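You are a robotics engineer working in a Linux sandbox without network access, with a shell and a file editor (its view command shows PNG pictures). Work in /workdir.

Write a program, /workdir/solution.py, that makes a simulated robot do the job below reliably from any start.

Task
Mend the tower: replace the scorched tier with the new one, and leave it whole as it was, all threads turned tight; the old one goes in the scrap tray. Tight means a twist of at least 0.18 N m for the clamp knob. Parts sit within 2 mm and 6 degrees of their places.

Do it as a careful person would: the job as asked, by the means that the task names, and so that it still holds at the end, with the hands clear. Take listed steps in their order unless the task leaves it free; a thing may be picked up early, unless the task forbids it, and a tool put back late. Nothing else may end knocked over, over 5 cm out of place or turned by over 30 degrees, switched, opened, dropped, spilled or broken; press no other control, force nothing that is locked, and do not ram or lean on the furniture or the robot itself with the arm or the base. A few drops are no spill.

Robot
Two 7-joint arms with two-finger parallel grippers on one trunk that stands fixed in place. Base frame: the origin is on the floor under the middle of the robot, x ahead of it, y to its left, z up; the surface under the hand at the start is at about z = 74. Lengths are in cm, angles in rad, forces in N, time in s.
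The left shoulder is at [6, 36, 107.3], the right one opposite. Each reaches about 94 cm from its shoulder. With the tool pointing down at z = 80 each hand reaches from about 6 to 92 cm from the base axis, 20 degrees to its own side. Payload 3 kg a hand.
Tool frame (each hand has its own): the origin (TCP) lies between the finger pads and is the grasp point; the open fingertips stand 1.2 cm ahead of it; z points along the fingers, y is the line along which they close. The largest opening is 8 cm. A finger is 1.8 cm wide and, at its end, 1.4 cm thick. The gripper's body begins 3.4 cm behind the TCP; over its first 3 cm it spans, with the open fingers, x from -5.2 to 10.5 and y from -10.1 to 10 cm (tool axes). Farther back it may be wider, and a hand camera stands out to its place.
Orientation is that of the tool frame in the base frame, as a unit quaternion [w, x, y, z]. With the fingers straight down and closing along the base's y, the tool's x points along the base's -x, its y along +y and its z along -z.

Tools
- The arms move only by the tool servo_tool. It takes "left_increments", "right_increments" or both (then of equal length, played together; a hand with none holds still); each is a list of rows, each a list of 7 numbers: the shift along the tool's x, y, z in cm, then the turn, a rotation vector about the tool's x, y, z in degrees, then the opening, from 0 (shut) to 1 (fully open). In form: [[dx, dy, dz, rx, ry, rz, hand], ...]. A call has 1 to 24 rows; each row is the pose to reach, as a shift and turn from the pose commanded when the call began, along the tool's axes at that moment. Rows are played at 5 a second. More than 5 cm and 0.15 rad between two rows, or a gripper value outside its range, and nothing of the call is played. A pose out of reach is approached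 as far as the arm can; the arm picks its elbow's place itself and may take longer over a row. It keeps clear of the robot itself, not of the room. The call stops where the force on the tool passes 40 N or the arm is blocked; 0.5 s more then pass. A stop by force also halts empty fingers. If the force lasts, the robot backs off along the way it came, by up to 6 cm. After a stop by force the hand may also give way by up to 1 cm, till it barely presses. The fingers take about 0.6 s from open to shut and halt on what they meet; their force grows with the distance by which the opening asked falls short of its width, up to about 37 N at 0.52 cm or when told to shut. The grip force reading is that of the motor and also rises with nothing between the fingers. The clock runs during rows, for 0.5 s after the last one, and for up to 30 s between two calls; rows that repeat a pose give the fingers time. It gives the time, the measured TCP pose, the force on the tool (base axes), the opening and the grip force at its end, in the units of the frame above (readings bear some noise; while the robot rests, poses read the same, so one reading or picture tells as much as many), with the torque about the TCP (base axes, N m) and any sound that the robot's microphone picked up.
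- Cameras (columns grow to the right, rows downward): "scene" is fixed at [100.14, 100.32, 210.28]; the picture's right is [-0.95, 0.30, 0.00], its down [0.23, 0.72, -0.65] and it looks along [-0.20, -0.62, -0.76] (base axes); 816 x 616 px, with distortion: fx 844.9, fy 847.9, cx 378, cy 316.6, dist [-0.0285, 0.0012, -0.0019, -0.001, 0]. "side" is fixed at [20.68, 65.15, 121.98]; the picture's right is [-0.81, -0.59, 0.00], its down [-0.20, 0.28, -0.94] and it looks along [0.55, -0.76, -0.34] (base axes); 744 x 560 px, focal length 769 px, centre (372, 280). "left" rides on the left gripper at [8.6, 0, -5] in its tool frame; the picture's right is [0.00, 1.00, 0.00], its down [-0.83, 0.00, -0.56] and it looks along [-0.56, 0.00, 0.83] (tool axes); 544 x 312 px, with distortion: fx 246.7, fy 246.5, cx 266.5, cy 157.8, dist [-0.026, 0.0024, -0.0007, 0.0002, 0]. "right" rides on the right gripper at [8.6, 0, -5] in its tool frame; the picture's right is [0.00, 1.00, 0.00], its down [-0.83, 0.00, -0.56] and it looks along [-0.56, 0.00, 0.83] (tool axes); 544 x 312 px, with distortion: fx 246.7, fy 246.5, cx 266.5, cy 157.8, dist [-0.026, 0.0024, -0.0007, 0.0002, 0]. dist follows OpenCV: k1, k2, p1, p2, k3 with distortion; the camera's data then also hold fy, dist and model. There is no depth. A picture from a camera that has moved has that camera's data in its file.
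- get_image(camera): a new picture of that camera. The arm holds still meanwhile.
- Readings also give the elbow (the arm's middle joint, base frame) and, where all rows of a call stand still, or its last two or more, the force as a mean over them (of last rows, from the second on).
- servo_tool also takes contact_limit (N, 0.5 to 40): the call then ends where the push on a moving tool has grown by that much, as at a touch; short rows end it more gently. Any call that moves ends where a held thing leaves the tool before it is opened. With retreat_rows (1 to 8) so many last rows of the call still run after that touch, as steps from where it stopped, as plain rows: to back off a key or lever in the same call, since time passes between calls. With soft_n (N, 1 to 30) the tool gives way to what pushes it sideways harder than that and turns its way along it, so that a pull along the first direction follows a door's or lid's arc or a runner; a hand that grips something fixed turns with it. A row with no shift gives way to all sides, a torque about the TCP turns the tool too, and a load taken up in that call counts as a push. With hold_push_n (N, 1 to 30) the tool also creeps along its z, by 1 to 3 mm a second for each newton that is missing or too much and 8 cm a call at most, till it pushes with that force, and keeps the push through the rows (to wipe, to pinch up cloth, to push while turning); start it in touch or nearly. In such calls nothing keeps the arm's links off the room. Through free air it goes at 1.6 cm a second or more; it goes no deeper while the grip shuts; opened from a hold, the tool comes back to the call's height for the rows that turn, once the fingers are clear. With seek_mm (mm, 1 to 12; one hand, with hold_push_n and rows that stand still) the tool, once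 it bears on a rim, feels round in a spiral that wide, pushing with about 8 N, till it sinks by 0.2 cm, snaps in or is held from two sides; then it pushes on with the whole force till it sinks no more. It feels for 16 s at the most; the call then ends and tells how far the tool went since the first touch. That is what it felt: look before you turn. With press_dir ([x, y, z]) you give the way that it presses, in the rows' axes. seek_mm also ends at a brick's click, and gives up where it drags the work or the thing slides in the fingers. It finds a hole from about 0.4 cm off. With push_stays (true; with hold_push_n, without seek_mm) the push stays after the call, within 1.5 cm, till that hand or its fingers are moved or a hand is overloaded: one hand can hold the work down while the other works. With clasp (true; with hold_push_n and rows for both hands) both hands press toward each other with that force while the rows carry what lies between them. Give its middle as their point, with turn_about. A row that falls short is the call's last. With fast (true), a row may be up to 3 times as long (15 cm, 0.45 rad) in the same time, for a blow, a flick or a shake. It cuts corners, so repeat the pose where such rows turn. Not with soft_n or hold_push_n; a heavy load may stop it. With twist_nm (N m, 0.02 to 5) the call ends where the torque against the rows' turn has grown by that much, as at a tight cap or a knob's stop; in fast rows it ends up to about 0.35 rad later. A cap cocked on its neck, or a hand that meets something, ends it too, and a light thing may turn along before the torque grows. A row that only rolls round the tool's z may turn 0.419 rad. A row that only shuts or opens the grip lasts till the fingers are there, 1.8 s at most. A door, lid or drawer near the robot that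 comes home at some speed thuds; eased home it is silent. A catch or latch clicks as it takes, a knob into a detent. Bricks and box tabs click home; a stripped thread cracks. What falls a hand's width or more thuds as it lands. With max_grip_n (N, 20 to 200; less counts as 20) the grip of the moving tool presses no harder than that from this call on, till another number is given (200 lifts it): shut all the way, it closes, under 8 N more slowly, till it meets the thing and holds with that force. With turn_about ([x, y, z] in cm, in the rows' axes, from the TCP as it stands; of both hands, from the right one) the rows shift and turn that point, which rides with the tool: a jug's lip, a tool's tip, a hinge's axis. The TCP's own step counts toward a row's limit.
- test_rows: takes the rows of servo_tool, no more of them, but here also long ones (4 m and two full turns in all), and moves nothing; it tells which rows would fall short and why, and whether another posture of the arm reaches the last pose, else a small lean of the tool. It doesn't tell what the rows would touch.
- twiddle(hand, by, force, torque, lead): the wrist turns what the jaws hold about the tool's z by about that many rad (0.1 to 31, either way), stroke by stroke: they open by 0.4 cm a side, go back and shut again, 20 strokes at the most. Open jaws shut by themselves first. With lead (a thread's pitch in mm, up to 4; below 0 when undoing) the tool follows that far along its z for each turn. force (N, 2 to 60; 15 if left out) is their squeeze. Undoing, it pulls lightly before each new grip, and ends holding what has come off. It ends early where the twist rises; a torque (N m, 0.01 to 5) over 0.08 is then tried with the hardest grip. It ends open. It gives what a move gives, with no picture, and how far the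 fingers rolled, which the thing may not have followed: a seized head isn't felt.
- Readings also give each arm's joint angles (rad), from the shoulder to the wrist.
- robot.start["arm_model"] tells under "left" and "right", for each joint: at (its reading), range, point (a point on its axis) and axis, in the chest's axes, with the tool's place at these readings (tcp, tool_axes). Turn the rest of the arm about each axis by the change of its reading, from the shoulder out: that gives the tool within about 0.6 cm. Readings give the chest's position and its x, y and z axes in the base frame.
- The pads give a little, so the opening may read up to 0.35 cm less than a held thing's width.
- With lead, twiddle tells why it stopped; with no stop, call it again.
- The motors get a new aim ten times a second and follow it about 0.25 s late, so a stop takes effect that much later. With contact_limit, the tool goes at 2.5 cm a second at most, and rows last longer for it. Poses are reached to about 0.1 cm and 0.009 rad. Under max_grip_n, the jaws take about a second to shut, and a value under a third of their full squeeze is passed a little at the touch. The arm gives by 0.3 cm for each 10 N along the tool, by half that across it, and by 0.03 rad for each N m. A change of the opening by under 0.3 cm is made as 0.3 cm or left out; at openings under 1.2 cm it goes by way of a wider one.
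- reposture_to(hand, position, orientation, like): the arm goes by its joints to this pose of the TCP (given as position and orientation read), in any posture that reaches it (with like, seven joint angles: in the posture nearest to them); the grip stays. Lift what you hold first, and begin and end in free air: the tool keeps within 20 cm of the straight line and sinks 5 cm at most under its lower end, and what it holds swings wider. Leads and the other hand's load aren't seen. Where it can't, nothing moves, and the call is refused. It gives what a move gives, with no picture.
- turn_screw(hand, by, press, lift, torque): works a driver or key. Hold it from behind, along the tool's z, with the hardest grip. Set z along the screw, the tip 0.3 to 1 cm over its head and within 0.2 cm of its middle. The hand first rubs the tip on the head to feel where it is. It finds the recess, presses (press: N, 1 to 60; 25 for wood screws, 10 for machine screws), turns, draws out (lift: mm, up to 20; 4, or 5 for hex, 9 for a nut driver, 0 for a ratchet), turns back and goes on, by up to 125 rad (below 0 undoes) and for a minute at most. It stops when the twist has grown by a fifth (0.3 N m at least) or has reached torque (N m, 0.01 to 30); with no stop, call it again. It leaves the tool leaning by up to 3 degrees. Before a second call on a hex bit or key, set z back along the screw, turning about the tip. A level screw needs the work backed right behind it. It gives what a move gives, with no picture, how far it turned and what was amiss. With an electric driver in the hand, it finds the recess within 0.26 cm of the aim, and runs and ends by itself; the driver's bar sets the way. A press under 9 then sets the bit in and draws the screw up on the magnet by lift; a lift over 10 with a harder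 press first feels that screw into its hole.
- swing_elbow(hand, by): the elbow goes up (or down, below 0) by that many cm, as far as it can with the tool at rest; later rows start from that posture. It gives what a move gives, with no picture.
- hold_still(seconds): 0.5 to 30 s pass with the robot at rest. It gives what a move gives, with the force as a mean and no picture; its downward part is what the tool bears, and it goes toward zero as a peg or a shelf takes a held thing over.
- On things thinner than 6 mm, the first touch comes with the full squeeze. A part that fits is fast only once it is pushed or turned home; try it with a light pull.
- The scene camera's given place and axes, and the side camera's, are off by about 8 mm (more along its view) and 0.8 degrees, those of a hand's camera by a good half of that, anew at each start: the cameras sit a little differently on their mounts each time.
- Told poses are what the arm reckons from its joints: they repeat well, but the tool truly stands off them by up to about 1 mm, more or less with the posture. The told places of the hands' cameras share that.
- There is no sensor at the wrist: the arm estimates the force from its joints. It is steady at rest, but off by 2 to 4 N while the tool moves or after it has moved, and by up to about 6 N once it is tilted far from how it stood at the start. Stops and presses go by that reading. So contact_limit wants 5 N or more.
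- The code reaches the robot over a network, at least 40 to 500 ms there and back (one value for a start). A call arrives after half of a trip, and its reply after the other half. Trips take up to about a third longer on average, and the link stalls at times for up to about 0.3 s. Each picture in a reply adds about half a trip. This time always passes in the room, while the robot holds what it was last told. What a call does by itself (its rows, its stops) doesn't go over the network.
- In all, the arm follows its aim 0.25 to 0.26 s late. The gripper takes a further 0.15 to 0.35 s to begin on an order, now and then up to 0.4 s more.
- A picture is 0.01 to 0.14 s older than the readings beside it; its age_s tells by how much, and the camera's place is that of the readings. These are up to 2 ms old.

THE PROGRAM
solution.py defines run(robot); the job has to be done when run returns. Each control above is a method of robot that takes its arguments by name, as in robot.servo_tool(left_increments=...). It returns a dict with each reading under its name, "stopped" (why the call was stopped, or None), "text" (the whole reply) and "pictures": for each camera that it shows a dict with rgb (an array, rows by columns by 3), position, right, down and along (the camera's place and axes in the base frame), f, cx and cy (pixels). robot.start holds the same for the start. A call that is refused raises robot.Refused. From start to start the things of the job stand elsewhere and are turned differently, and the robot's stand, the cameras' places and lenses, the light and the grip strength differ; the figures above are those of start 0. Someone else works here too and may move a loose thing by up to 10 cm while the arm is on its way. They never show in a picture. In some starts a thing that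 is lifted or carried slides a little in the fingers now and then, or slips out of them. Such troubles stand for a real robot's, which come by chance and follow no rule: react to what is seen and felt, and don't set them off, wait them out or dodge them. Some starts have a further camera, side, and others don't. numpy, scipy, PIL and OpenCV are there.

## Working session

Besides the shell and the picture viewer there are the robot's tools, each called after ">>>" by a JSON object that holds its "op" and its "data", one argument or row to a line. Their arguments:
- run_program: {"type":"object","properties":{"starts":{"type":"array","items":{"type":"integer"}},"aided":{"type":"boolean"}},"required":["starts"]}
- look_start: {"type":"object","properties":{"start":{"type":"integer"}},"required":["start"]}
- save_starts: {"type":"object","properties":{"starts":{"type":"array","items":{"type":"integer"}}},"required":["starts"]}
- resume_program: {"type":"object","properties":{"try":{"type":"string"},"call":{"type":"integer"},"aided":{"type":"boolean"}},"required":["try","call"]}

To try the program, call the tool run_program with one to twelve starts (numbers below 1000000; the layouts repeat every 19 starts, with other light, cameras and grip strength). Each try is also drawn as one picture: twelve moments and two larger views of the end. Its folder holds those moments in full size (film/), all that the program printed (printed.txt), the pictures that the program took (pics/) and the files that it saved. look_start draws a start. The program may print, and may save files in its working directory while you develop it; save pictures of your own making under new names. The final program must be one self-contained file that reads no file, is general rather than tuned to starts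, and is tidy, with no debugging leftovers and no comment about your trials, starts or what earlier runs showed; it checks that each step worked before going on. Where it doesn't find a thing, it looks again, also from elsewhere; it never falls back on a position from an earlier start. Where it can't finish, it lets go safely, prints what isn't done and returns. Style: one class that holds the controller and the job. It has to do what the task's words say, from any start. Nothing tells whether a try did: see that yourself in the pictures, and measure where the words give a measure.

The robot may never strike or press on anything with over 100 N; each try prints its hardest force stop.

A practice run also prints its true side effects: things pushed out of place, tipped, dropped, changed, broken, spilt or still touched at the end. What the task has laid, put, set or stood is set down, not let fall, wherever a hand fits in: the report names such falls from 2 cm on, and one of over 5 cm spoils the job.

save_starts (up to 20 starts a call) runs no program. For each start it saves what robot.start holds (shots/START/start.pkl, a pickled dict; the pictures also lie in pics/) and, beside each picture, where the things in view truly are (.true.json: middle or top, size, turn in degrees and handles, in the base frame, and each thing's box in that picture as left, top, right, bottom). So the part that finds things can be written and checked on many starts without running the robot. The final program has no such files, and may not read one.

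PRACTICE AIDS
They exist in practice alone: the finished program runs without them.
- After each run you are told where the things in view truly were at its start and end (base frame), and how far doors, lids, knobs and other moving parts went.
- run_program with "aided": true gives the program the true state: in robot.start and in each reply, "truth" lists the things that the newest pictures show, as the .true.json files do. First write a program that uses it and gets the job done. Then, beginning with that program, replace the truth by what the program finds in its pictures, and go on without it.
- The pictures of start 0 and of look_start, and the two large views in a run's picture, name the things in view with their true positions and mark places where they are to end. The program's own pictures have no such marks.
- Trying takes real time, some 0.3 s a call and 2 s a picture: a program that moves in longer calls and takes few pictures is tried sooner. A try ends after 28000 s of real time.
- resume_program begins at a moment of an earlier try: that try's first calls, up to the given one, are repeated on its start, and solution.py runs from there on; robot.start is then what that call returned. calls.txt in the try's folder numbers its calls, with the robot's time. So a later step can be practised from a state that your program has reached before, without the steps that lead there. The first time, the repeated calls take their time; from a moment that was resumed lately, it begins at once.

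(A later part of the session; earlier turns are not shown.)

```bash
cd /workdir; sed -n 1,400p src/d_job.py
```

```text
STROKE = 252.0
PITCH = 0.1
AJAR = 3.85
PARKED = {"left": (44, 42, 118, 110, 90), "right": (42, -33, 122, -105, 90)}
OVERVIEWS = ((46, 14, 112, 180, 90), (60, 20, 108, 120, 90), (60, 0, 106, 180, 90), (48, 4, 104, 250, 90),
             (44, 26, 102, 180, 90))


class Mishap(Exception):
    """A step went wrong in a way that looking again and trying anew may mend."""


class Thing:
    """A loose part, the tray, the leaflet, or the foot with the parts on its rod; and where it was last seen."""

    def __init__(self, parts, pose=None, dropped=False):
        self.name, self.parts, self.pose, self.dropped = parts[0], parts, pose, dropped
        self.error, self.slack = 0.3, RESTING
        self.loose, self.least = self.name not in ("foot", "tray", "leaflet"), 15 if self.name == "knob" else 30

    @property
    def model(self):
        return model_of(*self.parts)

    def seat(self, level=-1):
        """The pose of the part at this level, or of the topmost."""
        return self.pose @ frame(height_of(self.parts[:level]) * UP)

    def centre(self):
        """The middle of the topmost part."""
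        return apply(self.seat(), model_of(self.parts[-1]).centre)

    def standing(self):
        return self.slack is RESTING and self.pose[2, 2] > 0.99 and self.pose[2, 3] < TABLE + 0.6

    def turn_from(self, heading):
        """How far its faces are turned from this heading."""
        return 0.0 if self.parts[-1] == "knob" else wrap(yaw_of(self.pose) - heading, 90)


def make_hand(start, name):
    """One arm: its build, its camera's mount as far as it is known, and what it is doing."""
    arm = start["arm_model"][name]
    points = np.add(start["chest position"], [*arm["point"], arm["tcp"]])
    tool = frame(points[-1], Rotation.from_matrix(np.transpose(arm["tool_axes"])).as_rotvec(degrees=True))
    return SimpleNamespace(name=name, side=np.sign(points[0, 1]), shoulder=points[0], points=points[:-1], tool=tool,
                           axes=unit(np.array(arm["axis"])), zero=np.array(arm["at"]), ranges=np.array(arm["range"]),
                           mount=np.eye(4), doubt=0.4, grip=1.0, load=None, inside=False)


class Mender:
    """Controls both arms and does the job, moving one part at a time."""

    def __init__(self, robot):
        self.robot = robot
        self.hands = [make_hand(robot.start, name) for name in ("left", "right")]
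        self.tower, self.tray = Thing(("foot", "scorched", *MENDED[2:])), Thing(("tray",))
        self.things, self.missing = [], [self.tower, self.tray, Thing(("new",)), Thing(("leaflet",))]
        self.shunned, self.tight = [], False
        self.note(robot.start)

    # Moving

    def note(self, reply):
        for hand in self.hands:
            hand.pose = frame(reply[f"{hand.name}_position"])
            hand.pose[:3, :3] = Rotation.from_quat(np.roll(reply[f"{hand.name}_orientation"], -1)).as_matrix()
            hand.stance, hand.opening = stance_of(hand.pose), reply[f"{hand.name}_opening"]
            hand.force, hand.angles = (np.array(reply[f"{hand.name}_{key}"]) for key in ("ft_force", "joint angles"))
        return reply["stopped"] or ""

    def play(self, hand, rows, **limits):
        """Play the rows; gives why they were stopped, if they were."""
        stopped = self.note(self.robot.servo_tool(**{f"{hand.name}_increments": np.array(rows).tolist()}, **limits))
        if hand.load and ("left the tool" in stopped or hand.opening < width_of(hand.load) - 0.5):
            thing = Thing((hand.load,), frame((*self.sole(hand)[:2], TABLE), hand.stance[3] * UP), dropped=True)
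            hand.load = None
            self.lose(thing, f"slipped out of the {hand.name} hand")
        return stopped

    def rows_to(self, hand, stances):
        steps = np.linalg.inv(hand.pose) @ pose_of(np.asarray(stances))
        turns = Rotation.from_matrix(steps[:, :3, :3]).as_rotvec(degrees=True)
        return np.c_[steps[:, :3, 3], turns, np.full(len(steps), hand.grip)]

    def paced(self, hand, stances, pace=None):
        """The stance for each row on the way from where the hand is through these stances."""
        path = np.vstack([hand.stance, stances])
        path[:, 3] = np.unwrap(path[:, 3], period=360)
        return resample(path, pace or (2.5 if hand.load else 4.2), 7.0)

    def follow(self, hand, stances, pace=None, **limits):
        stances = self.paced(hand, stances, pace)
        for first in range(0, len(stances), 24):
            stopped = self.play(hand, self.rows_to(hand, stances[first:first + 24]), **limits)
            if stopped or self.miss(hand, stances[first:first + 24][-1]) > 1.5:
                break
        return stopped

    def miss(self, hand, stance):
        return np.linalg.norm(hand.stance[:3] - stance[:3]) + 0.15 * np.abs(wrap(hand.stance[3:] - stance[3:])).sum()

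    def shun(self, hand, stance, trouble):
        """Give the stance up, and keep away from it in later plans."""
        self.shunned.append((hand, stance))
        raise Mishap(f"the {hand.name} hand {trouble}")

    def check_reach(self, hand, *stances):
        if not legs(hand, self.paced(hand, stances), free=False):
            self.shun(hand, stances[0], "cannot reach in that way")

    def repose(self, hand, angles):
        """Take up the posture, with the tool where it is."""
        orientation = np.roll(Rotation.from_matrix(hand.pose[:3, :3]).as_quat(), 1)
        self.note(self.robot.reposture_to(hand=hand.name, position=hand.pose[:3, 3].tolist(),
                                          orientation=orientation.tolist(), like=angles.tolist()))

    def set_grip(self, hand, width):
        if abs(hand.grip - width / 8) > 0.01:
            hand.grip = width / 8
            self.play(hand, [[0, 0, 0, 0, 0, 0, hand.grip]])

    def load_points(self, hand):
        if not hand.load:
            return np.zeros((0, 3))
        corners = model_of(hand.load).corners
        return apply(hand.hold, box(*np.linspace(corners.min(0), corners.max(0), 3).T))

    def travel(self, hand, goal):
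        """Take the hand through free air to the stance."""
        if self.miss(hand, goal) < 0.5:
            return
        paths = routes(hand, hand.stance, goal, terrain(self.obstacles(), 1.5), self.load_points(hand))
        for angles, leg in next(filter(None, (legs(hand, self.paced(hand, path[1:])) for path in paths)), []):
            if angles is not None:
                self.repose(hand, angles)
            if leg and (self.follow(hand, leg) or self.miss(hand, leg[-1]) > 1.5):
                break
        if self.miss(hand, goal) > 1.5:
            self.shun(hand, goal, "did not get where it was going")

    def settle(self, hand, stance, **limits):
        """Go straight to the stance, and make good what the arm falls short of it."""
        for _ in range(3):
            self.follow(hand, [stance], **limits)
            if self.miss(hand, stance) < 0.15:
                break
        if self.miss(hand, stance) > 0.6:
            self.shun(hand, stance, "was held up on its way in")

    def entry(self, hand, stance):
        """Where the hand begins to come in along its fingers to the stance."""
        entries = np.array([shifted(stance, back) for back in (10.5, 8.0, 6.0, 4.5)])
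        return entries[np.argmin(posture(hand, pose_of(entries))[0].clip(0, 9) + (0, 1.5, 3, 4.5))]

    def clearance(self, points):
        """How far a part with these corners has to rise to be clear of the table, or of the rod."""
        on_rod = np.linalg.norm(points[:, :2].mean(0) - self.tower.pose[:2, 3]) < 2.5
        return max(TABLE + (ROD_TIP + 1.3 if on_rod else 3.0) - points[:, 2].min(), 1.0)

    def back_off(self, hand):
        """Get the hand, and what it holds, out from among the parts."""
        if hand.inside and hand.load:
            goal = shifted(hand.stance, up=self.clearance(apply(hand.pose, self.load_points(hand))))
            self.follow(hand, [goal], pace=1.2)
            if self.miss(hand, goal) > 0.9:
                raise Mishap(f"the {hand.load} part does not come up")
        elif hand.inside:
            self.set_grip(hand, min(hand.opening + 1.8, 8.0))
            self.follow(hand, [self.entry(hand, hand.stance)], pace=2.5)
        hand.inside = False

    def park(self, hand):
        self.travel(hand, np.array(PARKED[hand.name], float))

    def make_room(self, hand):
        self.park(self.hands[hand is self.hands[0]])

    # Seeing

    def named(self, name):
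        return next((thing for thing in self.things if thing.name == name), None)

    def obstacles(self, *without):
        return [thing for thing in self.things + self.missing if thing.pose is not None and thing not in without]

    def scene(self, without=None):
        return [(thing.model, thing.pose) for thing in self.things if thing is not without]

    def lose(self, thing, how):
        """Note that the thing has to be looked for; a loose part may lie anyhow now."""
        self.things = [other for other in self.things if other is not thing]
        self.missing.append(thing)
        thing.slack = LEANING if thing.loose else RESTING
        raise Mishap(f"the {thing.name} part {how}")

    def blinds(self, hand, pose):
        """What the hand hides from its own camera."""
        fingers = [(finger_model(), pose @ frame(turn=turn * UP) @ frame((0, hand.opening / 2, 0))) for turn in (0, 180)]
        return fingers + ([(model_of(hand.load), pose @ hand.hold)] if hand.load else [])

    def view(self, hand, reply=None):
        picture = (reply or self.robot.get_image(camera=hand.name))["pictures"][hand.name]
        hand.view = make_view(picture, hand.mount, hand.doubt, self.blinds(hand, hand.pose))
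        hand.lens = np.linalg.inv(hand.pose) @ hand.view.pose
        return hand.view

    def look(self, hand):
        """Take a picture and bring all that it shows up to date; gives each thing's fit."""
        view = self.view(hand)
        if hand.load:
            self.check_hold(hand, view)
        return {thing: self.refresh(view, thing) for thing in self.things}

    def refresh(self, view, thing):
        found = fit([view], thing.model, thing.pose, self.scene(thing), thing.slack)
        if found.count >= thing.least and found.support < 0.55 and thing.slack is RESTING and thing.name != "leaflet":
            found = self.seek([view], thing, 13) or found
        thing.error = min(thing.error + 0.01, max(thing.error, 0.2))
        shift = np.linalg.norm(found.pose[:3, 3] - thing.pose[:3, 3])
        if trusted(found, thing.least) and (found.error < thing.error or shift > 2 * found.error + 0.05):
            thing.pose, thing.error = found.pose, found.error
        return found

    def watch(self, hand, thing, limit):
        """Look, and make sure that the thing has not moved by more than the limit; gives whether it was seen well."""
        before, yaw = thing.centre(), yaw_of(thing.pose)
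        found = self.look(hand)[thing]
        if found.count >= thing.least and found.support < 0.3:
            self.lose(thing, "is no longer where it was")
        if np.linalg.norm(thing.centre() - before) > limit or abs(thing.turn_from(yaw)) > 10:
            raise Mishap(f"the {thing.name} part has been moved")
        return trusted(found, thing.least) and found.error < 0.35 + 3 * hand.doubt

    def places_for(self, thing, radius):
        """Where the thing may be: on the table, and if it has fallen, on other things or on the rod."""
        places = GRID[30 if thing.name == "leaflet" else 0:].reshape(-1, 3)
        if thing.pose is not None:
            places = places[np.linalg.norm(places[:, :2] - thing.pose[:2, 3], axis=1) < radius]
        places = places[ground(terrain([other for other in self.things if other.name == "leaflet" and other is not thing], 0),
                               places) == TABLE]
        if thing.slack is RESTING:
            return places
        places[:, 2] = ground(terrain(self.things, 0), places)
        return np.r_[places, apply(self.tower.pose, box([0], [0], np.arange(height_of(self.tower.parts), ROD_TIP)))]

    def seek(self, views, thing, radius=np.inf):
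        """The best fit of the thing in the views, within the radius of where it was; None if none is good."""
        model, scene, places = thing.model, self.scene(thing), self.places_for(thing, radius)
        turns = {"leaflet": range(-12, 13, 3), "tray": range(0, 180, 10), "knob": [0]}.get(thing.name, range(0, 90, 10))
        lies, starts = [[frame(turn=turn * UP) for turn in turns]], []
        if thing.slack is LEANING:
            lies += [[pose @ resting(model, 180) for pose in lies[0]],
                     [frame(turn=turn * UP) @ resting(model, 90) for turn in HEADINGS]]
            starts = [thing.pose, self.tower.seat(len(self.tower.parts)) @ frame(THREAD * (thing.name == "knob") * UP)]
        for view in views:
            clear = unexplained(view, scene)
            starts += [pose for poses in lies for pose in likely_poses(view, clear, model, poses, places)]
        fits = [fit(views, model, pose, scene, slack) for pose in starts for slack in {RESTING, thing.slack}]
        least = 110 if thing is self.tray else 15 if thing.name == "knob" else 60
        return max((found for found in fits if trusted(found, least) and self.has_room(thing, found.pose)),
                   key=merit, default=None)

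    def has_room(self, thing, pose):
        """Whether the thing, posed so, would be clear of the table and of the other parts."""
        corners = apply(pose, thing.model.corners)
        others = [other for other in self.things if other is not thing and other.name not in ("tray", "leaflet")]
        return corners[:, 2].min() > TABLE - 0.6 and np.mean(corners[:, 2] > ground(terrain(others, 0), corners) - 0.9) > 0.7

    def identify(self, views):
        """Find in one camera's views what is missing."""
        for thing in list(self.missing):
            if found := self.seek(views, thing):
                self.missing.remove(thing)
                thing.pose, thing.error, thing.slack = found.pose, found.error, found.slack
                if thing.loose and self.tower in self.things and self.seated(thing):
                    self.tower.parts += thing.parts
                else:
                    self.things.append(thing)

    def seated(self, thing):
        """Whether the part sits in the next place on the rod."""
        x, y, z = apply(np.linalg.inv(self.tower.seat(len(self.tower.parts))), thing.pose[:3, 3])
        return (np.hypot(x, y) < 0.6 and -0.3 < z < 0.3 + THREAD * (thing.name == "knob") and thing.pose[2, 2] > 0.98
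                and abs(thing.turn_from(yaw_of(self.tower.pose))) < 8)

    def lookouts(self, thing):
        """Hands and groups of stances from which to look for the thing: over where it was, then farther off."""
        hands = [hand for hand in self.hands if hand.load] or self.hands
        if thing.pose is not None:
            point = np.r_[thing.centre()[:2], TABLE + 20]
            for back, hand in product((0, 9), sorted(hands, key=lambda hand: np.linalg.norm(hand.pose[:3, 3] - point))):
                above = point + back * (unit(hand.shoulder - point) + 0.5 * UP)
                stances = np.array([np.r_[above, middle_heading(hand, above) + turn, 90] for turn in (100, 0, -100)])
                yield hand, stances[np.isfinite(posture(hand, pose_of(stances))[0])]
        for stance, hand in product(OVERVIEWS, hands):
            yield hand, [np.multiply(stance, (1, hand.side, 1, hand.side, 1.0))]

    def survey(self, thing):
        """Look for the thing from one place after another."""
        for hand, stances in self.lookouts(thing):
            if len(stances) and self.attempt(self.make_room, hand):
                views = [self.view(hand) for stance in stances if self.attempt(self.travel, hand, stance)]
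                self.identify(views)
            if thing not in self.missing:
                return
        if thing.name != "leaflet":
            raise Mishap(f"the {thing.name} part is nowhere to be seen")
        self.missing.remove(thing)

    def outlooks(self, hand, thing, stance):
        """Stances near this one and turned like it that show the thing, the best first."""
        shifts = box((-5, 0, 5, 9.5, 15, 20), (-9, -4.5, 0, 4.5, 9), (2, 5.5, 10.5, 15))
        shifts = shifts @ [-toward(stance[3]), toward(stance[3] + 90), UP]
        stances = np.vstack([self.entry(hand, stance), stance + np.pad(shifts, ((0, 0), (0, 2)))])
        poses = pose_of(stances)
        strain, _, arm = posture(hand, poses)
        points = np.concatenate([hand_points(poses, self.load_points(hand)), arm], -2)
        clear = (points[..., 2] > np.maximum(ground(terrain(self.obstacles(), 1.5), points), TABLE + 1)).all(1)
        points, normals, _ = (values[:80] for values in thing.model.skin)
        points, normals, worth = apply(thing.pose, points), normals @ thing.pose[:3, :3].T, {}
        for k in np.flatnonzero(clear & np.isfinite(strain)):
            camera = SimpleNamespace(**{**vars(hand.view), "pose": poses[k] @ hand.lens})
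            sights = points - camera.pose[:3, 3]
            distances, facing = np.linalg.norm(sights, axis=1), (sights * normals).sum(1) < 0
            depths, _ = cast(self.scene(thing) + self.blinds(hand, poses[k]), camera.pose[:3, 3], unit(sights))
            share = (in_picture(camera, project(camera, points), 10) & (depths > distances))[facing].mean()
            if share > 0.25:
                worth[k] = (min(share, 0.8) - 0.01 * distances.mean() - 0.03 * strain[k]
                            - 0.012 * np.linalg.norm(stances[k] - stances[0]))
        return stances[sorted(worth, key=worth.get, reverse=True)]

    def inspect(self, hand, thing, stance):
        """Look at the thing from near the stance, and from elsewhere till it is seen well."""
        tried = []
        for outlook in self.outlooks(hand, thing, stance):
            if len(tried) < 3 and all(np.linalg.norm(outlook - other) > 6 for other in tried):
                tried.append(outlook)
                self.travel(hand, outlook)
                thing.error = max(thing.error, 0.5)
                if self.watch(hand, thing, 1.0 + 5 * hand.doubt):
                    return hand.view
        self.shunned.append((hand, stance))
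        self.lose(thing, "cannot be made out")

    def calibrate(self, hand, thing):
        """Find how the camera sits on its mount, from three sides of the thing."""
        top = np.r_[thing.centre()[:2], apply(thing.seat(), model_of(thing.parts[-1]).corners)[:, 2].max()]
        views = [self.inspect(hand, thing, np.r_[top, middle_heading(hand, top) + turn, 90]) for turn in (100, 0, -100)]
        found = fit(views, thing.model, thing.pose, self.scene(thing), thing.slack)
        if not trusted(found):
            self.lose(thing, "looks different from each side")
        hand.mount, hand.lens, hand.doubt = hand.mount @ found.mount, hand.lens @ found.mount, 0.03
        thing.pose, thing.error = found.pose, found.error

    def check_hold(self, hand, view):
        """See whether the load has slid in the fingers."""
        bare = SimpleNamespace(**{**vars(view), "blinds": view.blinds[:2]})
        model, fits = model_of(hand.load), []
        for x, z, tilt in [(0, 0, 0), *product((-0.7, 0.7), (-0.7, 0.7), (-8, 8))]:
            start = hand.pose @ frame((x, 0, z), (0, tilt, 0)) @ hand.hold
            fits.append(fit([bare], model, start, self.scene(), HELD, hand.pose[:3, :3]))
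            if fits[0].support > 0.65:
                break
        found = max(fits, key=merit)
        if found.count >= 25 and found.support > 0.85:
            hold = np.linalg.inv(hand.pose) @ found.pose
            slid = frame(turn=(0, wrap(tilt_of(hold, 0) - tilt_of(hand.hold, 0)), 0)) @ hand.hold
            slid[[0, 2], 3] = hold[[0, 2], 3]
            if np.abs(apply(slid, model.corners) - apply(hand.hold, model.corners)).max() > 0.4:
                hand.hold, view.blinds = slid, [*bare.blinds, (model, found.pose)]
        elif found.count >= 60 and found.support < 0.45 and hand.tries:
            hand.tries = 0
            raise Mishap(f"the {hand.load} part has turned in the fingers")

    # Planning

    def maps(self, *without):
        return [terrain(self.obstacles(*without), margin) for margin in (0.5, 1.5, 3.5)]

    def cost(self, hand, stances, maps, lift=3.0):
        """What speaks against working at these stances, mishaps so far included."""
        return effort(hand, stances, maps, lift) + sum(
            8 * (np.abs(wrap(stances - stance)) < (12, 12, 16, 20, 8)).all(-1) for other, stance in self.shunned if other is hand)

    def ways(self, name):
        return list(product(self.hands, grasps_for(name, False)))

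    def efforts(self, name, points, headings, maps, on_rod=False):
        """For each way (hand, grasp), point and heading: the cost of working there and the wrist's winding."""
        ways, grasps = self.ways(name), grasps_for(name, on_rod)
        costs = np.full((len(ways), len(points), len(headings)), np.inf)
        windings, lift = np.zeros(costs.shape), max(TABLE + ROD_TIP + 1.5 - points[0, 2], 2.0) if on_rod else 3.0
        for k, (hand, grasp) in enumerate(ways):
            if grasp in grasps:
                costs[k] = grasps[grasp] + self.cost(hand, grasp_stances(grasp, points, headings), maps, lift)
                middle = middle_heading(hand, points, grasp[0])[:, None]
                windings[k] = wrap(headings - middle) + wrap(middle - 180)
```

```bash
cd /workdir; sed -n 401,800p src/d_job.py; cat devtail.py; cat build.sh mk.sh lg.sh
```

```text
        return costs, windings

    def site(self, name, thing, *without):
        """The point, headings, costs and windings for this part: at its level on the rod, in the tray, or as it stands."""
        pose = thing.seat(MENDED.index(name) if name in MENDED else 1) if thing is self.tower else thing.pose
        point, headings, extra = pose[:3, 3], HEADINGS if name == "knob" else yaw_of(pose) + 90.0 * np.arange(4), 0.0
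        if thing is self.tray:
            point, headings = apply(pose, TRAY_FLOOR * UP), yaw_of(pose) + HEADINGS
            extra = 4 * np.abs(toward(HEADINGS)[:, 0]) + [[0 if grasp[0] > 60 else np.inf] for _, grasp in self.ways(name)]
        costs, windings = self.efforts(name, point[None], headings, self.maps(thing, *without), thing is self.tower)
        return SimpleNamespace(point=point, headings=headings, costs=costs[:, 0] + extra, windings=windings[:, 0])

    def free_spots(self, name, *without):
        """Free spots on the table for this part, and how much each is in the way of the hands' further work."""
        radius, things = 0.65 * width_of(name), self.obstacles(*without)
        spots = SPOTS[ground(terrain(things, radius + 3), SPOTS) == TABLE]
        costs = np.zeros(len(spots))
        for thing in things:
            if thing.name != "leaflet":
                part = thing.name if thing.loose else "new"
                site = self.site(part, thing, *without)
                way, heading = np.unravel_index(site.costs.argmin(), site.costs.shape)
                stance = grasp_stances(self.ways(part)[way][1], site.point[None], site.headings)[0, heading]
                lane = np.vstack([hand_points(pose_of(shifted(stance, back))) for back in (0, 3.5, 7, 10.5)])
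                lane = lane[lane[:, 2] < TABLE + RISE[name] + 2.5]
                gaps = np.linalg.norm(spots[:, None, :2] - lane[:, :2], axis=2).min(1, initial=99)
                costs += (6 if thing.loose else 15) * (gaps < radius + 2.5)
        return spots, costs

    def plan(self, name, source, *without):
        """The best way to bring the part from the source to where it belongs, by way of a spot on the table if need be.

        Gives the way, the heading to take it from, the tower or tray (None for a spot), and the point and
        heading to put it at; or nothing, where there is no way.
        """
        ways, goal = self.ways(name), self.tray if name == "scorched" else self.tower
        target = self.site(name, goal, *without)
        stiffness = np.array([0.5 if grasp[0] > 60 else 1.5 for _, grasp in ways])

        def turning(site, windings):
            turn = (site.windings[:, None, None] - windings[..., None]) / 90
            return site.costs[:, None, None] + stiffness[:, None, None, None] * turn ** 2

        direct = turning(source, target.windings[:, None])[:, 0] + target.costs[..., None]
        best = direct.min() if goal is self.tray or self.tower.parts == MENDED[:MENDED.index(name)] else np.inf
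        if best > 6:
            spots, hindrances = self.free_spots(name, *without)
            costs, windings = self.efforts(name, spots, HEADINGS, self.maps(*without))
            first, second = turning(source, windings), (turning(target, windings).min(-1) + costs).min(0)
            second = np.tile(second.reshape(len(spots), 4, -1).min(1), 4)
            detours = 0.04 * sum(np.linalg.norm(spots - site.point, axis=1) for site in (source, target))
            totals = 5 + first.min(-1) + costs + second + (hindrances + detours)[:, None]
            if totals.min() < best:
                way, spot, heading = np.unravel_index(totals.argmin(), totals.shape)
                return ways[way], source.headings[first[way, spot, heading].argmin()], None, spots[spot], HEADINGS[heading]
        if np.isinf(best):
            return None
        way, last, first = np.unravel_index(direct.argmin(), direct.shape)
        return ways[way], source.headings[first], goal, target.point, target.headings[last]

    # Handling

    def close_in(self, hand, thing, stance):
        """Bring the open fingers to the stance at the thing's topmost part, following it as it is seen better."""
        centre, yaw = thing.centre(), yaw_of(thing.pose)

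        def aim():
            return stance_of(frame(thing.centre(), thing.turn_from(yaw) * UP) @ frame(-centre) @ pose_of(stance))

        self.make_room(hand)
        self.set_grip(hand, 8.0)
        if hand.doubt > 0.1:
            self.calibrate(hand, thing)
        self.inspect(hand, thing, aim())
        self.travel(hand, self.entry(hand, aim()))
        self.check_reach(hand, aim(), shifted(aim(), up=self.clearance(apply(thing.seat(), model_of(thing.parts[-1]).corners))))
        hand.inside = True
        self.follow(hand, [shifted(aim(), 4.5)], pace=2.5)
        self.watch(hand, thing, 0.7)
        self.settle(hand, aim(), contact_limit=12)

    def pick(self, hand, thing, stance, tilt=0):
        """Take the thing's topmost part and lift it clear, to be set down at this tilt."""
        name, model = thing.parts[-1], model_of(thing.parts[-1])
        self.close_in(hand, thing, stance)
        height = hand.stance[2]
        if name == "knob" and thing is self.tower:
            self.unscrew(hand)
        self.set_grip(hand, width_of(name) - 0.75)
        if abs(hand.opening - width_of(name)) > 0.3:
            self.shun(hand, stance, f"did not close on the {name} part")
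        centre, heading = thing.centre() + (hand.stance[2] - height) * UP, hand.stance[3]
        pose = frame(centre, heading * UP) @ frame(turn=(0, tilt_of(thing.pose, heading), 0)) @ frame(-model.centre)
        hand.hold = np.linalg.inv(pose_of(hand.stance)) @ pose
        hand.hold[1, 3] = 0.0
        hand.load, hand.rest = name, resting(model, tilt)
        if thing is self.tower:
            thing.parts, self.tight = thing.parts[:-1], False
        else:
            self.things.remove(thing)
        self.back_off(hand)
        self.look(hand)

    def sole(self, hand):
        """The middle of the side of the load that it is to rest on."""
        return (hand.pose @ hand.hold @ np.linalg.inv(hand.rest))[:3, 3]

    def placing(self, hand, point, heading):
        """The stance that rests the load on the point."""
        sole = hand.hold @ np.linalg.inv(hand.rest)
        stance = np.r_[0, 0, 0, heading, np.degrees(np.arctan2(-sole[2, 2], sole[0, 2]))]
        stance[:3] = point - pose_of(stance)[:3, :3] @ sole[:3, 3]
        return stance

    def lower(self, hand, level):
        """Let the load down till it touches, a little past this level at most; gives the gap that is left."""
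        for _ in range(2):
            self.follow(hand, [shifted(hand.stance, up=level - 0.12 - self.sole(hand)[2])], pace=0.5, contact_limit=7)
            if self.sole(hand)[2] < level + 0.15:
                break
        return self.sole(hand)[2] - level

    def set_down(self, hand, point, heading, tray=None):
        """Rest the load on the table, or in the tray."""
        if tray:
            self.inspect(hand, tray, self.placing(hand, point, heading))
            point = apply(tray.pose, TRAY_FLOOR * UP)
        hover = self.placing(hand, point + (4.0 if tray else 2.5) * UP, heading)
        self.travel(hand, hover)
        self.watch(hand, tray, 0.8) if tray else self.look(hand)
        hand.inside = True
        self.follow(hand, [self.placing(hand, point + 1.8 * UP, heading)], pace=1.2)
        if self.lower(hand, point[2]) > (0.45 if hand.tries else 1.6):
            self.shun(hand, hand.stance, "met something as it came down")
        thing = Thing((hand.load,), frame(point, hand.stance[3] * UP) @ hand.rest)
        hand.load = None
        self.things.append(thing)
        self.back_off(hand)
        self.watch(hand, thing, np.inf)

    def put_aside(self, hand):
        """Set the load down on the handiest spot; if on its side, with its top toward the robot."""
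        hand.tries = 0
        self.back_off(hand)
        spots, hindrances = self.free_spots(hand.load)
        stances = np.pad(spots, ((0, 0), (0, 2)))[:, None] + [self.placing(hand, 0, heading) for heading in HEADINGS]
        costs = (self.cost(hand, stances, self.maps()) + (wrap(HEADINGS - hand.stance[3]) / 90) ** 2
                 + 5 * hand.rest[0, 2] * toward(HEADINGS)[:, 0]
                 + (hindrances + 0.06 * np.linalg.norm(spots - self.sole(hand), axis=1)
                    + 0.06 * np.abs(hand.rest[2, 2] - 1) * np.abs(spots[:, 0] - 58))[:, None])
        spot, heading = np.unravel_index(costs.argmin(), costs.shape)
        if np.isinf(costs.min()):
            raise Mishap(f"there is no place for the {hand.load} part")
        self.set_down(hand, spots[spot], HEADINGS[heading])

    def thread_on(self, hand, heading):
        """Slide the load down the rod onto its seat."""
        tower, knob = self.tower, hand.load == "knob"

        def aim(height):
            face = heading + (0 if knob else wrap(yaw_of(tower.pose) - heading, 90))
            return self.placing(hand, apply(tower.pose, height * UP), face)

        level = height_of(tower.parts) + THREAD * knob
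        self.inspect(hand, tower, aim(level))
        self.travel(hand, aim(ROD_TIP + 2.0))
        self.watch(hand, tower, 0.5)
        self.check_reach(hand, aim(level))
        hand.inside = True
        self.settle(hand, aim(ROD_TIP + 0.5))
        for attempt in range(6):
            gap = self.lower(hand, TABLE + level)
            if gap < 0.25:
                break
            if gap < 0.9 and attempt % 2 and not knob:
                self.nest(hand)
            else:
                self.feel_in(hand, 4.0 if gap > ROD_TIP - level - 0.9 else 2.5)
        if not -0.35 < gap < 0.25 or np.linalg.norm(self.sole(hand)[:2] - tower.pose[:2, 3]) > 0.8:
            name = hand.load
            self.put_aside(hand)
            self.lose(self.named(name), "does not go down the rod")
        tower.parts, hand.load = (*tower.parts, hand.load), None
        self.back_off(hand)
        self.watch(hand, tower, np.inf)

    def feel_in(self, hand, width):
        """Press down lightly and feel round for the hole."""
        self.play(hand, [[0, 0, 0, 0, 0, 0, hand.grip]] * 2, hold_push_n=8, seek_mm=width,
                  press_dir=(-hand.pose[2, :3]).tolist())

    def nest(self, hand):
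        """Turn the load to and fro about the rod, so that it drops over the boss below it."""
        point = self.sole(hand) - 0.15 * UP
        self.follow(hand, [self.placing(hand, point, hand.stance[3] + turn) for turn in (5, -5, 0)], contact_limit=15)

    def stroke(self, hand, turn, squeeze):
        """Turn the knob clockwise by this many degrees, and go back with open fingers."""
        turns, hand.grip = np.linspace(0, turn, 12), AJAR / 8
        rows = [[0, 0, PITCH * angle / 360, 0, 0, angle, (width_of("knob") - squeeze) / 8] for angle in turns]
        back = [[0, 0, PITCH * turn / 360, 0, 0, angle, hand.grip] for angle in turns[::-1]]
        if self.play(hand, rows + back):
            raise Mishap("the hand was stopped as it turned the knob")

    def unscrew(self, hand):
        """Undo the knob till a light pull lifts it."""
        self.set_grip(hand, AJAR)
        for count in range(1, 17):
            self.stroke(hand, -STROKE, 0.55 if count == 1 else 0.3)
            if count * STROKE / 360 * PITCH > THREAD:
                self.set_grip(hand, 2.2)
                stance, force = hand.stance, hand.force[2]
                if not self.follow(hand, [shifted(stance, up=0.7)], pace=0.1, contact_limit=7) and hand.force[2] > force - 8:
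                    return
                self.follow(hand, [stance])
                self.set_grip(hand, AJAR)
        raise Mishap("the knob does not come off")

    def knob_gap(self, hand, stance):
        """Look how high the knob stands over the lid."""
        tower = self.tower
        view = self.inspect(hand, tower, stance)
        below = [(model_of(*tower.parts[:-1]), tower.pose), *self.scene(tower)]
        found = fit([view], model_of("knob"), tower.seat() @ frame(0.3 * UP), below, (0.1, 0.1, 0.5, 0.1, 0.1, 3.0))
        if found.count >= 10 and found.support >= 0.55:
            return found.pose[2, 3] - tower.seat()[2, 3]
        knob, tower.parts = Thing(("knob",), tower.seat()), tower.parts[:-1]
        self.lose(knob, "is not on the rod")

    def tighten(self):
        """Run the knob down its thread till the twist rises, and give it a last firm turn."""
        site = self.site("knob", self.tower)
        hand, grasp = self.ways("knob")[site.costs.min(1).argmin()]
        stance = np.r_[site.point + grasp[1] * UP, middle_heading(hand, site.point) + STROKE / 2, 90]
        self.make_room(hand)
        gap = np.clip(self.knob_gap(hand, stance), 0, THREAD)
        self.close_in(hand, self.tower, np.r_[self.tower.seat()[:3, 3] + (grasp[1] + gap) * UP, stance[3:]])
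        self.set_grip(hand, AJAR)
        for _ in range(int(gap / PITCH * 360 / STROKE)):
            self.stroke(hand, STROKE, 0.25)
        self.follow(hand, [hand.stance - (0, 0, 0, 50, 0)])
        stops = 0
        for torque in (0.26, 0.26, 0.26, 0.24, 0.22, 0.22):
            reply = self.robot.twiddle(hand=hand.name, by=8.0, force=20, torque=torque, lead=10 * PITCH)
            stops, hand.grip = stops + 1 if "twist" in self.note(reply) else 0, hand.opening / 8
            if stops == 2:
                self.settle(hand, np.r_[hand.stance[:2], site.point[2] + grasp[1], stance[3] - STROKE / 2, 90])
                self.set_grip(hand, width_of("knob") - 0.75)
                self.follow(hand, [hand.stance - (0, 0, 0.3, turn, 0) for turn in (0, 50)])
                break
        self.back_off(hand)
        self.tight = self.knob_gap(hand, shifted(hand.stance, -8)) < 0.2 and stops == 2
        if not self.tight:
            raise Mishap("the knob is not tight yet")

    # The job

    def scrapped(self):
        tier = self.named("scorched")
        return bool(tier) and self.tray in self.things and all(
            np.abs(apply(np.linalg.inv(self.tray.pose), tier.centre())) < (5.0, 3.5, 3.6))

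    def astray(self, thing):
        """Whether the thing has to be picked up and set down properly."""
        return thing.dropped if thing.name == "scorched" and self.scrapped() else not thing.standing()

    def fetch(self, thing):
        """Pick up a standing part, or the topmost one of the tower; or else what is in the way."""
        name, without = thing.parts[-1], [thing] if thing.loose else []
        source = self.site(name, thing)
        if not (plan := self.plan(name, source, *without)):
            return self.tidy(thing if np.isinf(source.costs.min()) else self.tray if name == "scorched" else self.tower)
        (hand, grasp), heading, *_ = plan
        if name == "knob" and thing is self.tower:
            heading = middle_heading(hand, source.point) - STROKE / 2
        hand.grasp, hand.tries = grasp, 3
        self.pick(hand, thing, grasp_stances(grasp, thing.seat()[None, :3, 3], np.array([heading]))[0, 0])

    def tidy(self, hindered):
        """Pick up this thing, or the loose part nearest to it that can be had, to stand it somewhere handier."""
        hindered.dropped = False
        gaps = {thing: np.linalg.norm(thing.centre() - hindered.centre()) for thing in self.things if thing.loose}
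        for thing in sorted((thing for thing in gaps if gaps[thing] < 22), key=gaps.get):
            stances, tilts, drawbacks = map(np.array, zip(*righting_grasps(thing.name, thing.pose)))
            lift = self.clearance(apply(thing.pose, thing.model.corners))
            costs = drawbacks + [self.cost(hand, stances, self.maps(thing), lift) for hand in self.hands]
            hand, best = np.unravel_index(costs.argmin(), costs.shape)
            if np.isfinite(costs.min()):
                self.hands[hand].tries = 0
                return self.pick(self.hands[hand], thing, stances[best], tilts[best])
        self.lose(hindered, "is out of the hands' reach")

    def deliver(self, hand):
        """Bring what the hand holds to where it belongs, or to a spot on the way there."""
        point, ways, plan = self.sole(hand), self.ways(hand.load), None
        if hand.tries > 1:
            middle = middle_heading(hand, point, hand.grasp[0])
            costs = [[0 if other is hand and grasp == hand.grasp else np.inf] for other, grasp in ways]
            windings = np.full((len(ways), 1), wrap(hand.stance[3] - middle) + wrap(middle - 180))
            plan = self.plan(hand.load, SimpleNamespace(point=point, headings=hand.stance[3:4], costs=np.array(costs),
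                                                        windings=windings))
        if not plan:
            return self.put_aside(hand)
        hand.tries -= 1
        _, _, goal, point, heading = plan
        if goal is self.tower:
            self.thread_on(hand, heading)
        else:
            self.set_down(hand, point, heading, goal)

    def step(self):
        """Do the next thing that the job needs."""
        for hand in self.hands:
            self.back_off(hand)
        parts, laden = self.tower.parts, [hand for hand in self.hands if hand.load]
        if self.missing:
            self.survey(self.missing[0])
        elif laden:
            self.deliver(laden[0])
        elif astray := [thing for thing in self.things if self.astray(thing)]:
            self.tidy(astray[0])
        elif parts != MENDED[:len(parts)]:
            self.fetch(self.tower)
        elif not self.scrapped():
            self.fetch(self.named("scorched"))
        elif parts != MENDED:
            self.fetch(self.named(MENDED[len(parts)]))
        else:
            self.tighten()

    def undone(self):
        """What is left of the job."""
        checks = {"the scorched tier is not in the tray": self.scrapped(),
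                  "the tower is not put together with the new tier": self.tower.parts == MENDED,
                  "the knob is not tight": self.tight}
        return [words for words, done in checks.items() if not done]

    def attempt(self, action, *arguments):
        """Do the action; gives whether it went without a mishap."""
        try:
            action(*arguments)
            return True
        except (Mishap, self.robot.Refused) as mishap:
            print(f"Mishap: {mishap}.")
            return False

    def let_go(self, hand):
        """Put down what the hand holds, and take it clear."""
        self.back_off(hand)
        if hand.load:
            self.put_aside(hand)
        self.park(hand)

    def work(self):
        for hand in self.hands:
            self.identify([self.view(hand, self.robot.start)])
        steps = setbacks = 0
        while self.undone() and steps < 90 and setbacks < 7:
            steps, setbacks = steps + 1, 0 if self.attempt(self.step) else setbacks + 1
        for hand in sorted(self.hands, key=lambda hand: hand.stance[2]):
            any(self.attempt(self.let_go, hand) for _ in range(4))
        print(f"Not done: {'; '.join(self.undone())}." if self.undone() else "The tower is mended.")


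def run(robot):
    Mender(robot).work()


# ---- development only ----
import os as _os, pickle as _pk, time as _tm, traceback as _tb, sys as _sys
np.set_printoptions(precision=2, suppress=True, linewidth=200)
RESUME = None
NAMES = {"foot": "tower foot", "new": "new tier", "socket": "socket tier", "charger": "charger tier", "lid": "tower lid",
         "knob": "clamp knob", "scorched": "scorched tier", "tray": "scrap tray", "leaflet": "tower leaflet"}


class Tap:
    def __init__(self, robot, out):
        self.r, self.out, self.Refused, self.start = robot, out, robot.Refused, robot.start
        self.truth, self.t, self.n, self.np = {}, robot.start.get("time", 0), 0, 0
        self.take(robot.start)

    def log(self, *a):
        print("%5.0f" % self.t, *a, file=self.out, flush=True)

    def take(self, rep):
        self.t = rep.get("time", self.t)
        for t in rep.get("truth") or []:
            if "centre" in t:
                old = self.truth.get(t["name"])
                if old and t["name"] in NAMES.values() and t["name"] not in getattr(self, "held", ()) and np.linalg.norm(np.subtract(old["centre"], t["centre"])) > 1.5:
                    self.log("   TRUTH", t["name"], old["centre"], "->", t["centre"], t["yaw"], t["tilt"], "hands", rep.get("left_position"), rep.get("right_position"))
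                self.truth[t["name"]] = t
        return rep

    def __getattr__(self, name):
        if name == "held":
            raise AttributeError
        def call(**kw):
            rep = self.take(getattr(self.r, name)(**kw))
            self.n += 1
            h = "left" if "left_increments" in kw or "left" in (kw.get("hand"), kw.get("camera")) else "right"
            if name == "test_rows":
                if "short by" in rep["text"] or self.n < 8:
                    self.log("   test", rep["text"][:260])
            elif name != "get_image":
                opts = {k: v for k, v in kw.items() if "incre" not in k and k not in ("press_dir", "position", "orientation", "like", "hand")}
                self.log("   #%d" % self.n, name[:5], h[0], len(kw.get(h + "_increments", [])), opts or "", rep[h + "_position"], "F", rep[h + "_ft_force"], "T%.2f" % rep[h + "_torque"][2], "o", rep[h + "_opening"],
                         "q", np.round(rep[h + "_joint angles"], 1).tolist(), "e%.0f" % rep[h + "_elbow"][1], (rep["stopped"] or "").split("): ")[-1][:60], rep.get("fingers rolled", ""))
            return rep
        return call


class Dev(Mender):
    fits = []

    def err(self, name, pose):
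        t = self.robot.truth.get(NAMES[name])
        if not t:
            return "%s %s y%.0f" % (name, pose[:3, 3], yaw_of(pose))
        c, tilt = apply(pose, model_of(name).centre), np.degrees(np.arccos(np.clip(pose[2, 2], -1, 1)))
        return "%s %s y%.0f" % (name[:4], c - t["centre"], wrap(yaw_of(pose) - t["yaw"], 90)) + (" tilt%d/%d" % (tilt, t["tilt"]) if max(tilt, t["tilt"]) > 1.5 else "")

    def view(self, hand, reply=None):
        reply = reply or self.robot.get_image(camera=hand.name)
        v = super().view(hand, reply)
        self.robot.np += 1
        if SAVE:
            p = reply["pictures"][hand.name]
            _pk.dump(dict(p, mount=hand.mount, doubt=hand.doubt, tool=hand.pose, opening=hand.opening, load=(hand.load,) if hand.load else None, hold=getattr(hand, "hold", None),
                          piles=[vars(p) for p in self.things], missing=[vars(p) for p in self.missing], truth=dict(self.robot.truth)), open("v%03d.pkl" % self.robot.np, "wb"))
        return v

    def look(self, hand):
        try:
            self.fits = []
            return super().look(hand)
        finally:
            self.robot.log("  look v%03d" % self.robot.np, hand.stance.round(), "|", "; ".join(self.fits))

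    def refresh(self, view, thing):
        before = thing.pose
        f = super().refresh(view, thing)
        if f.count >= 15 and thing.name != "leaflet":
            self.fits.append("%s n%d s%.2f e%.2f%s" % (self.err(thing.name, thing.pose), f.count, f.support, f.error, "" if thing.pose is before else "*"))
        return f

    def check_hold(self, hand, view):
        bare = SimpleNamespace(**{**vars(view), "blinds": view.blinds[:2]})
        f = fit([bare], model_of(hand.load), hand.pose @ hand.hold, self.scene(), HELD, hand.pose[:3, :3])
        old = hand.hold
        w = f.pose @ np.linalg.inv(hand.pose @ hand.hold)
        try:
            super().check_hold(hand, view)
        finally:
            self.fits.append("HOLD n%d s%.2f d%s r%s%s %s" % (f.count, f.support, (np.linalg.inv(hand.pose) @ f.pose - old)[:3, 3], (Rotation.from_matrix(w[:3, :3]).as_rotvec(degrees=True) @ hand.pose[:3, :3]).round(1),
                                                     "" if hand.hold is old else " SLID", self.err(hand.load, hand.pose @ hand.hold)))

    def identify(self, views):
        super().identify(views)
        self.robot.log(" identify v%03d" % self.robot.np, [self.err(p.name, p.pose) + " e%.1f" % p.error + "L" * (p.slack is LEANING) for p in self.things], "missing", [p.name for p in self.missing])

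    def calibrate(self, hand, thing):
        super().calibrate(hand, thing)
        self.robot.log(" calibrated", hand.mount[:3, 3], Rotation.from_matrix(hand.mount[:3, :3]).as_rotvec(degrees=True), self.err(thing.name, thing.pose))

    def plan(self, name, *a):
        r = super().plan(name, *a)
        if not r:
            return self.robot.log(" plan", name, "NO WAY")
        self.robot.log(" plan", name, r[0][0].name, r[0][1], "from %.0f" % wrap(r[1]), "to", r[2].name if r[2] else "spot", r[3][:2], "%.0f" % wrap(r[4]))
        return r

    def pick(self, hand, thing, stance, tilt=0):
        self.robot.log(" pick", thing.parts[-1], hand.name, stance, "tilt", tilt)
        return super().pick(hand, thing, stance, tilt)

    def play(self, hand, rows, **limits):
        self.robot.held = [NAMES[hand.load]] if hand.load else []
        return super().play(hand, rows, **limits)

    def travel(self, hand, goal):
        if DROP and hand.load and hand.tries:
            rng = self.__dict__.setdefault("rng", np.random.default_rng(int(abs(sum(self.robot.start["left_position"])) * 100)))
            done = self.__dict__.setdefault("dropped", [])
            if hand.load not in done and len(done) < DROP and rng.random() < (0.7 if hand.load == "knob" else 0.4):
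                done.append(hand.load)
                path = routes(hand, hand.stance, goal, terrain(self.obstacles(), 1.5), self.load_points(hand))[0]
                path = self.paced(hand, path[1:])
                k = len(path) if rng.random() < 0.4 else max(1, int(len(path) * rng.uniform(0.2, 1)))
                if legs(hand, path[:k], free=False):
                    if k > 20:
                        self.follow(hand, path[:k - 10])
                    rows = self.rows_to(hand, path[k - 10 if k > 20 else 0:min(k + 2, len(path))])
                    rows[-3:, 6] = min(1, hand.grip + 0.17)
                    self.robot.log("  DROP", hand.load, path[k - 1])
                    self.note(self.robot.servo_tool(**{hand.name + "_increments": rows.tolist()}))
                    self.play(hand, [[0, 0, 0, 0, 0, 0, hand.grip]] * 4)
        return super().travel(hand, goal)

    def lower(self, hand, level):
        g = super().lower(hand, level)
        self.robot.log("  lowered gap %.2f" % g, self.err(hand.load, hand.pose @ hand.hold))
        return g

    def knob_gap(self, hand, stance):
        g = super().knob_gap(hand, stance)
        k, f = self.robot.truth.get("clamp knob", {}), self.robot.truth.get("tower foot", {})
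        self.robot.log("  knob gap %.2f" % g, k.get("centre"), "yaw", k.get("yaw"), f.get("yaw"))
        return g

    def step(self):
        self.robot.log("STEP call", self.robot.n, [p[:2] for p in self.tower.parts], [p.name for p in self.things if p.loose], "cpu %.0f real %.0f" % (_tm.process_time(), _tm.time() - self.t0))
        self.count = getattr(self, "count", 0) + 1
        if self.count > 60 or self.robot.t > 1300:
            raise RuntimeError("too long")
        try:
            return super().step()
        except Mishap as m:
            self.robot.log("MISHAP", m)
            raise


SAVE = True
DROP = 0


def run(robot):
    tap = Tap(robot, open("log.txt", "w"))
    m = Dev(tap)
    m.t0 = _tm.time()
    try:
        m.work()
    except Exception:
        tap.log(_tb.format_exc())
        print(_tb.format_exc()[-1200:])
    print("robot %.0f s, real %.0f s, calls %d" % (tap.t, _tm.time() - m.t0, tap.n))
    return m
#!/bin/bash
# ./build.sh [dev]
cd /workdir
cat src/a_geom.py src/b_eye.py src/c_plan.py src/d_job.py > core.py
cp core.py solution.py
if [ "$1" = dev ]; then cat devtail.py >> solution.py; fi
python3 -m py_compile solution.py && wc -l solution.py
#!/bin/bash
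# mk.sh "starts" seed troubles
cd /workdir; python3 - "$@" <<'PY'
import sys,subprocess,concurrent.futures as cf
st=eval('[%s]'%sys.argv[1]);seeds=eval('[%s]'%sys.argv[2]) if len(sys.argv)>2 else [0];tr=sys.argv[3:]
def f(a):
    o=subprocess.run(['python3','mock.py',str(a[0]),str(a[1])]+tr,capture_output=True,text=True);o=(o.stdout+o.stderr[-600:]).split('\n')
    seen=[];[seen.append(l.strip().replace('Mishap: the ','')) for l in o[1:] if l.strip().replace('Mishap: the ','') not in seen]
    return o[0]+' | '.join(seen)[-520:]
with cf.ThreadPoolExecutor(2) as ex:
    for r in ex.map(f,[(s,k) for k in seeds for s in st]): print(r,flush=True)
PY
#!/bin/bash
# lg.sh run from to [width]: log between robot times, compact
awk -v a=$2 -v b=$3 '$1>=a && $1<=b' runs/$1/log.txt | sed -E "s/ q \[[^]]*\] e-?[0-9]+//; s/\{'contact_limit': ([0-9]+)\}/c\1/; s/the force on the tool changed by as much as was asked/TOUCH/; s/; the com.*//; s/ +/ /g; s/\[ /[/g; s/servo //" | grep -v "^ *[0-9]* STEP" | cut -c1-${4:-210}
```

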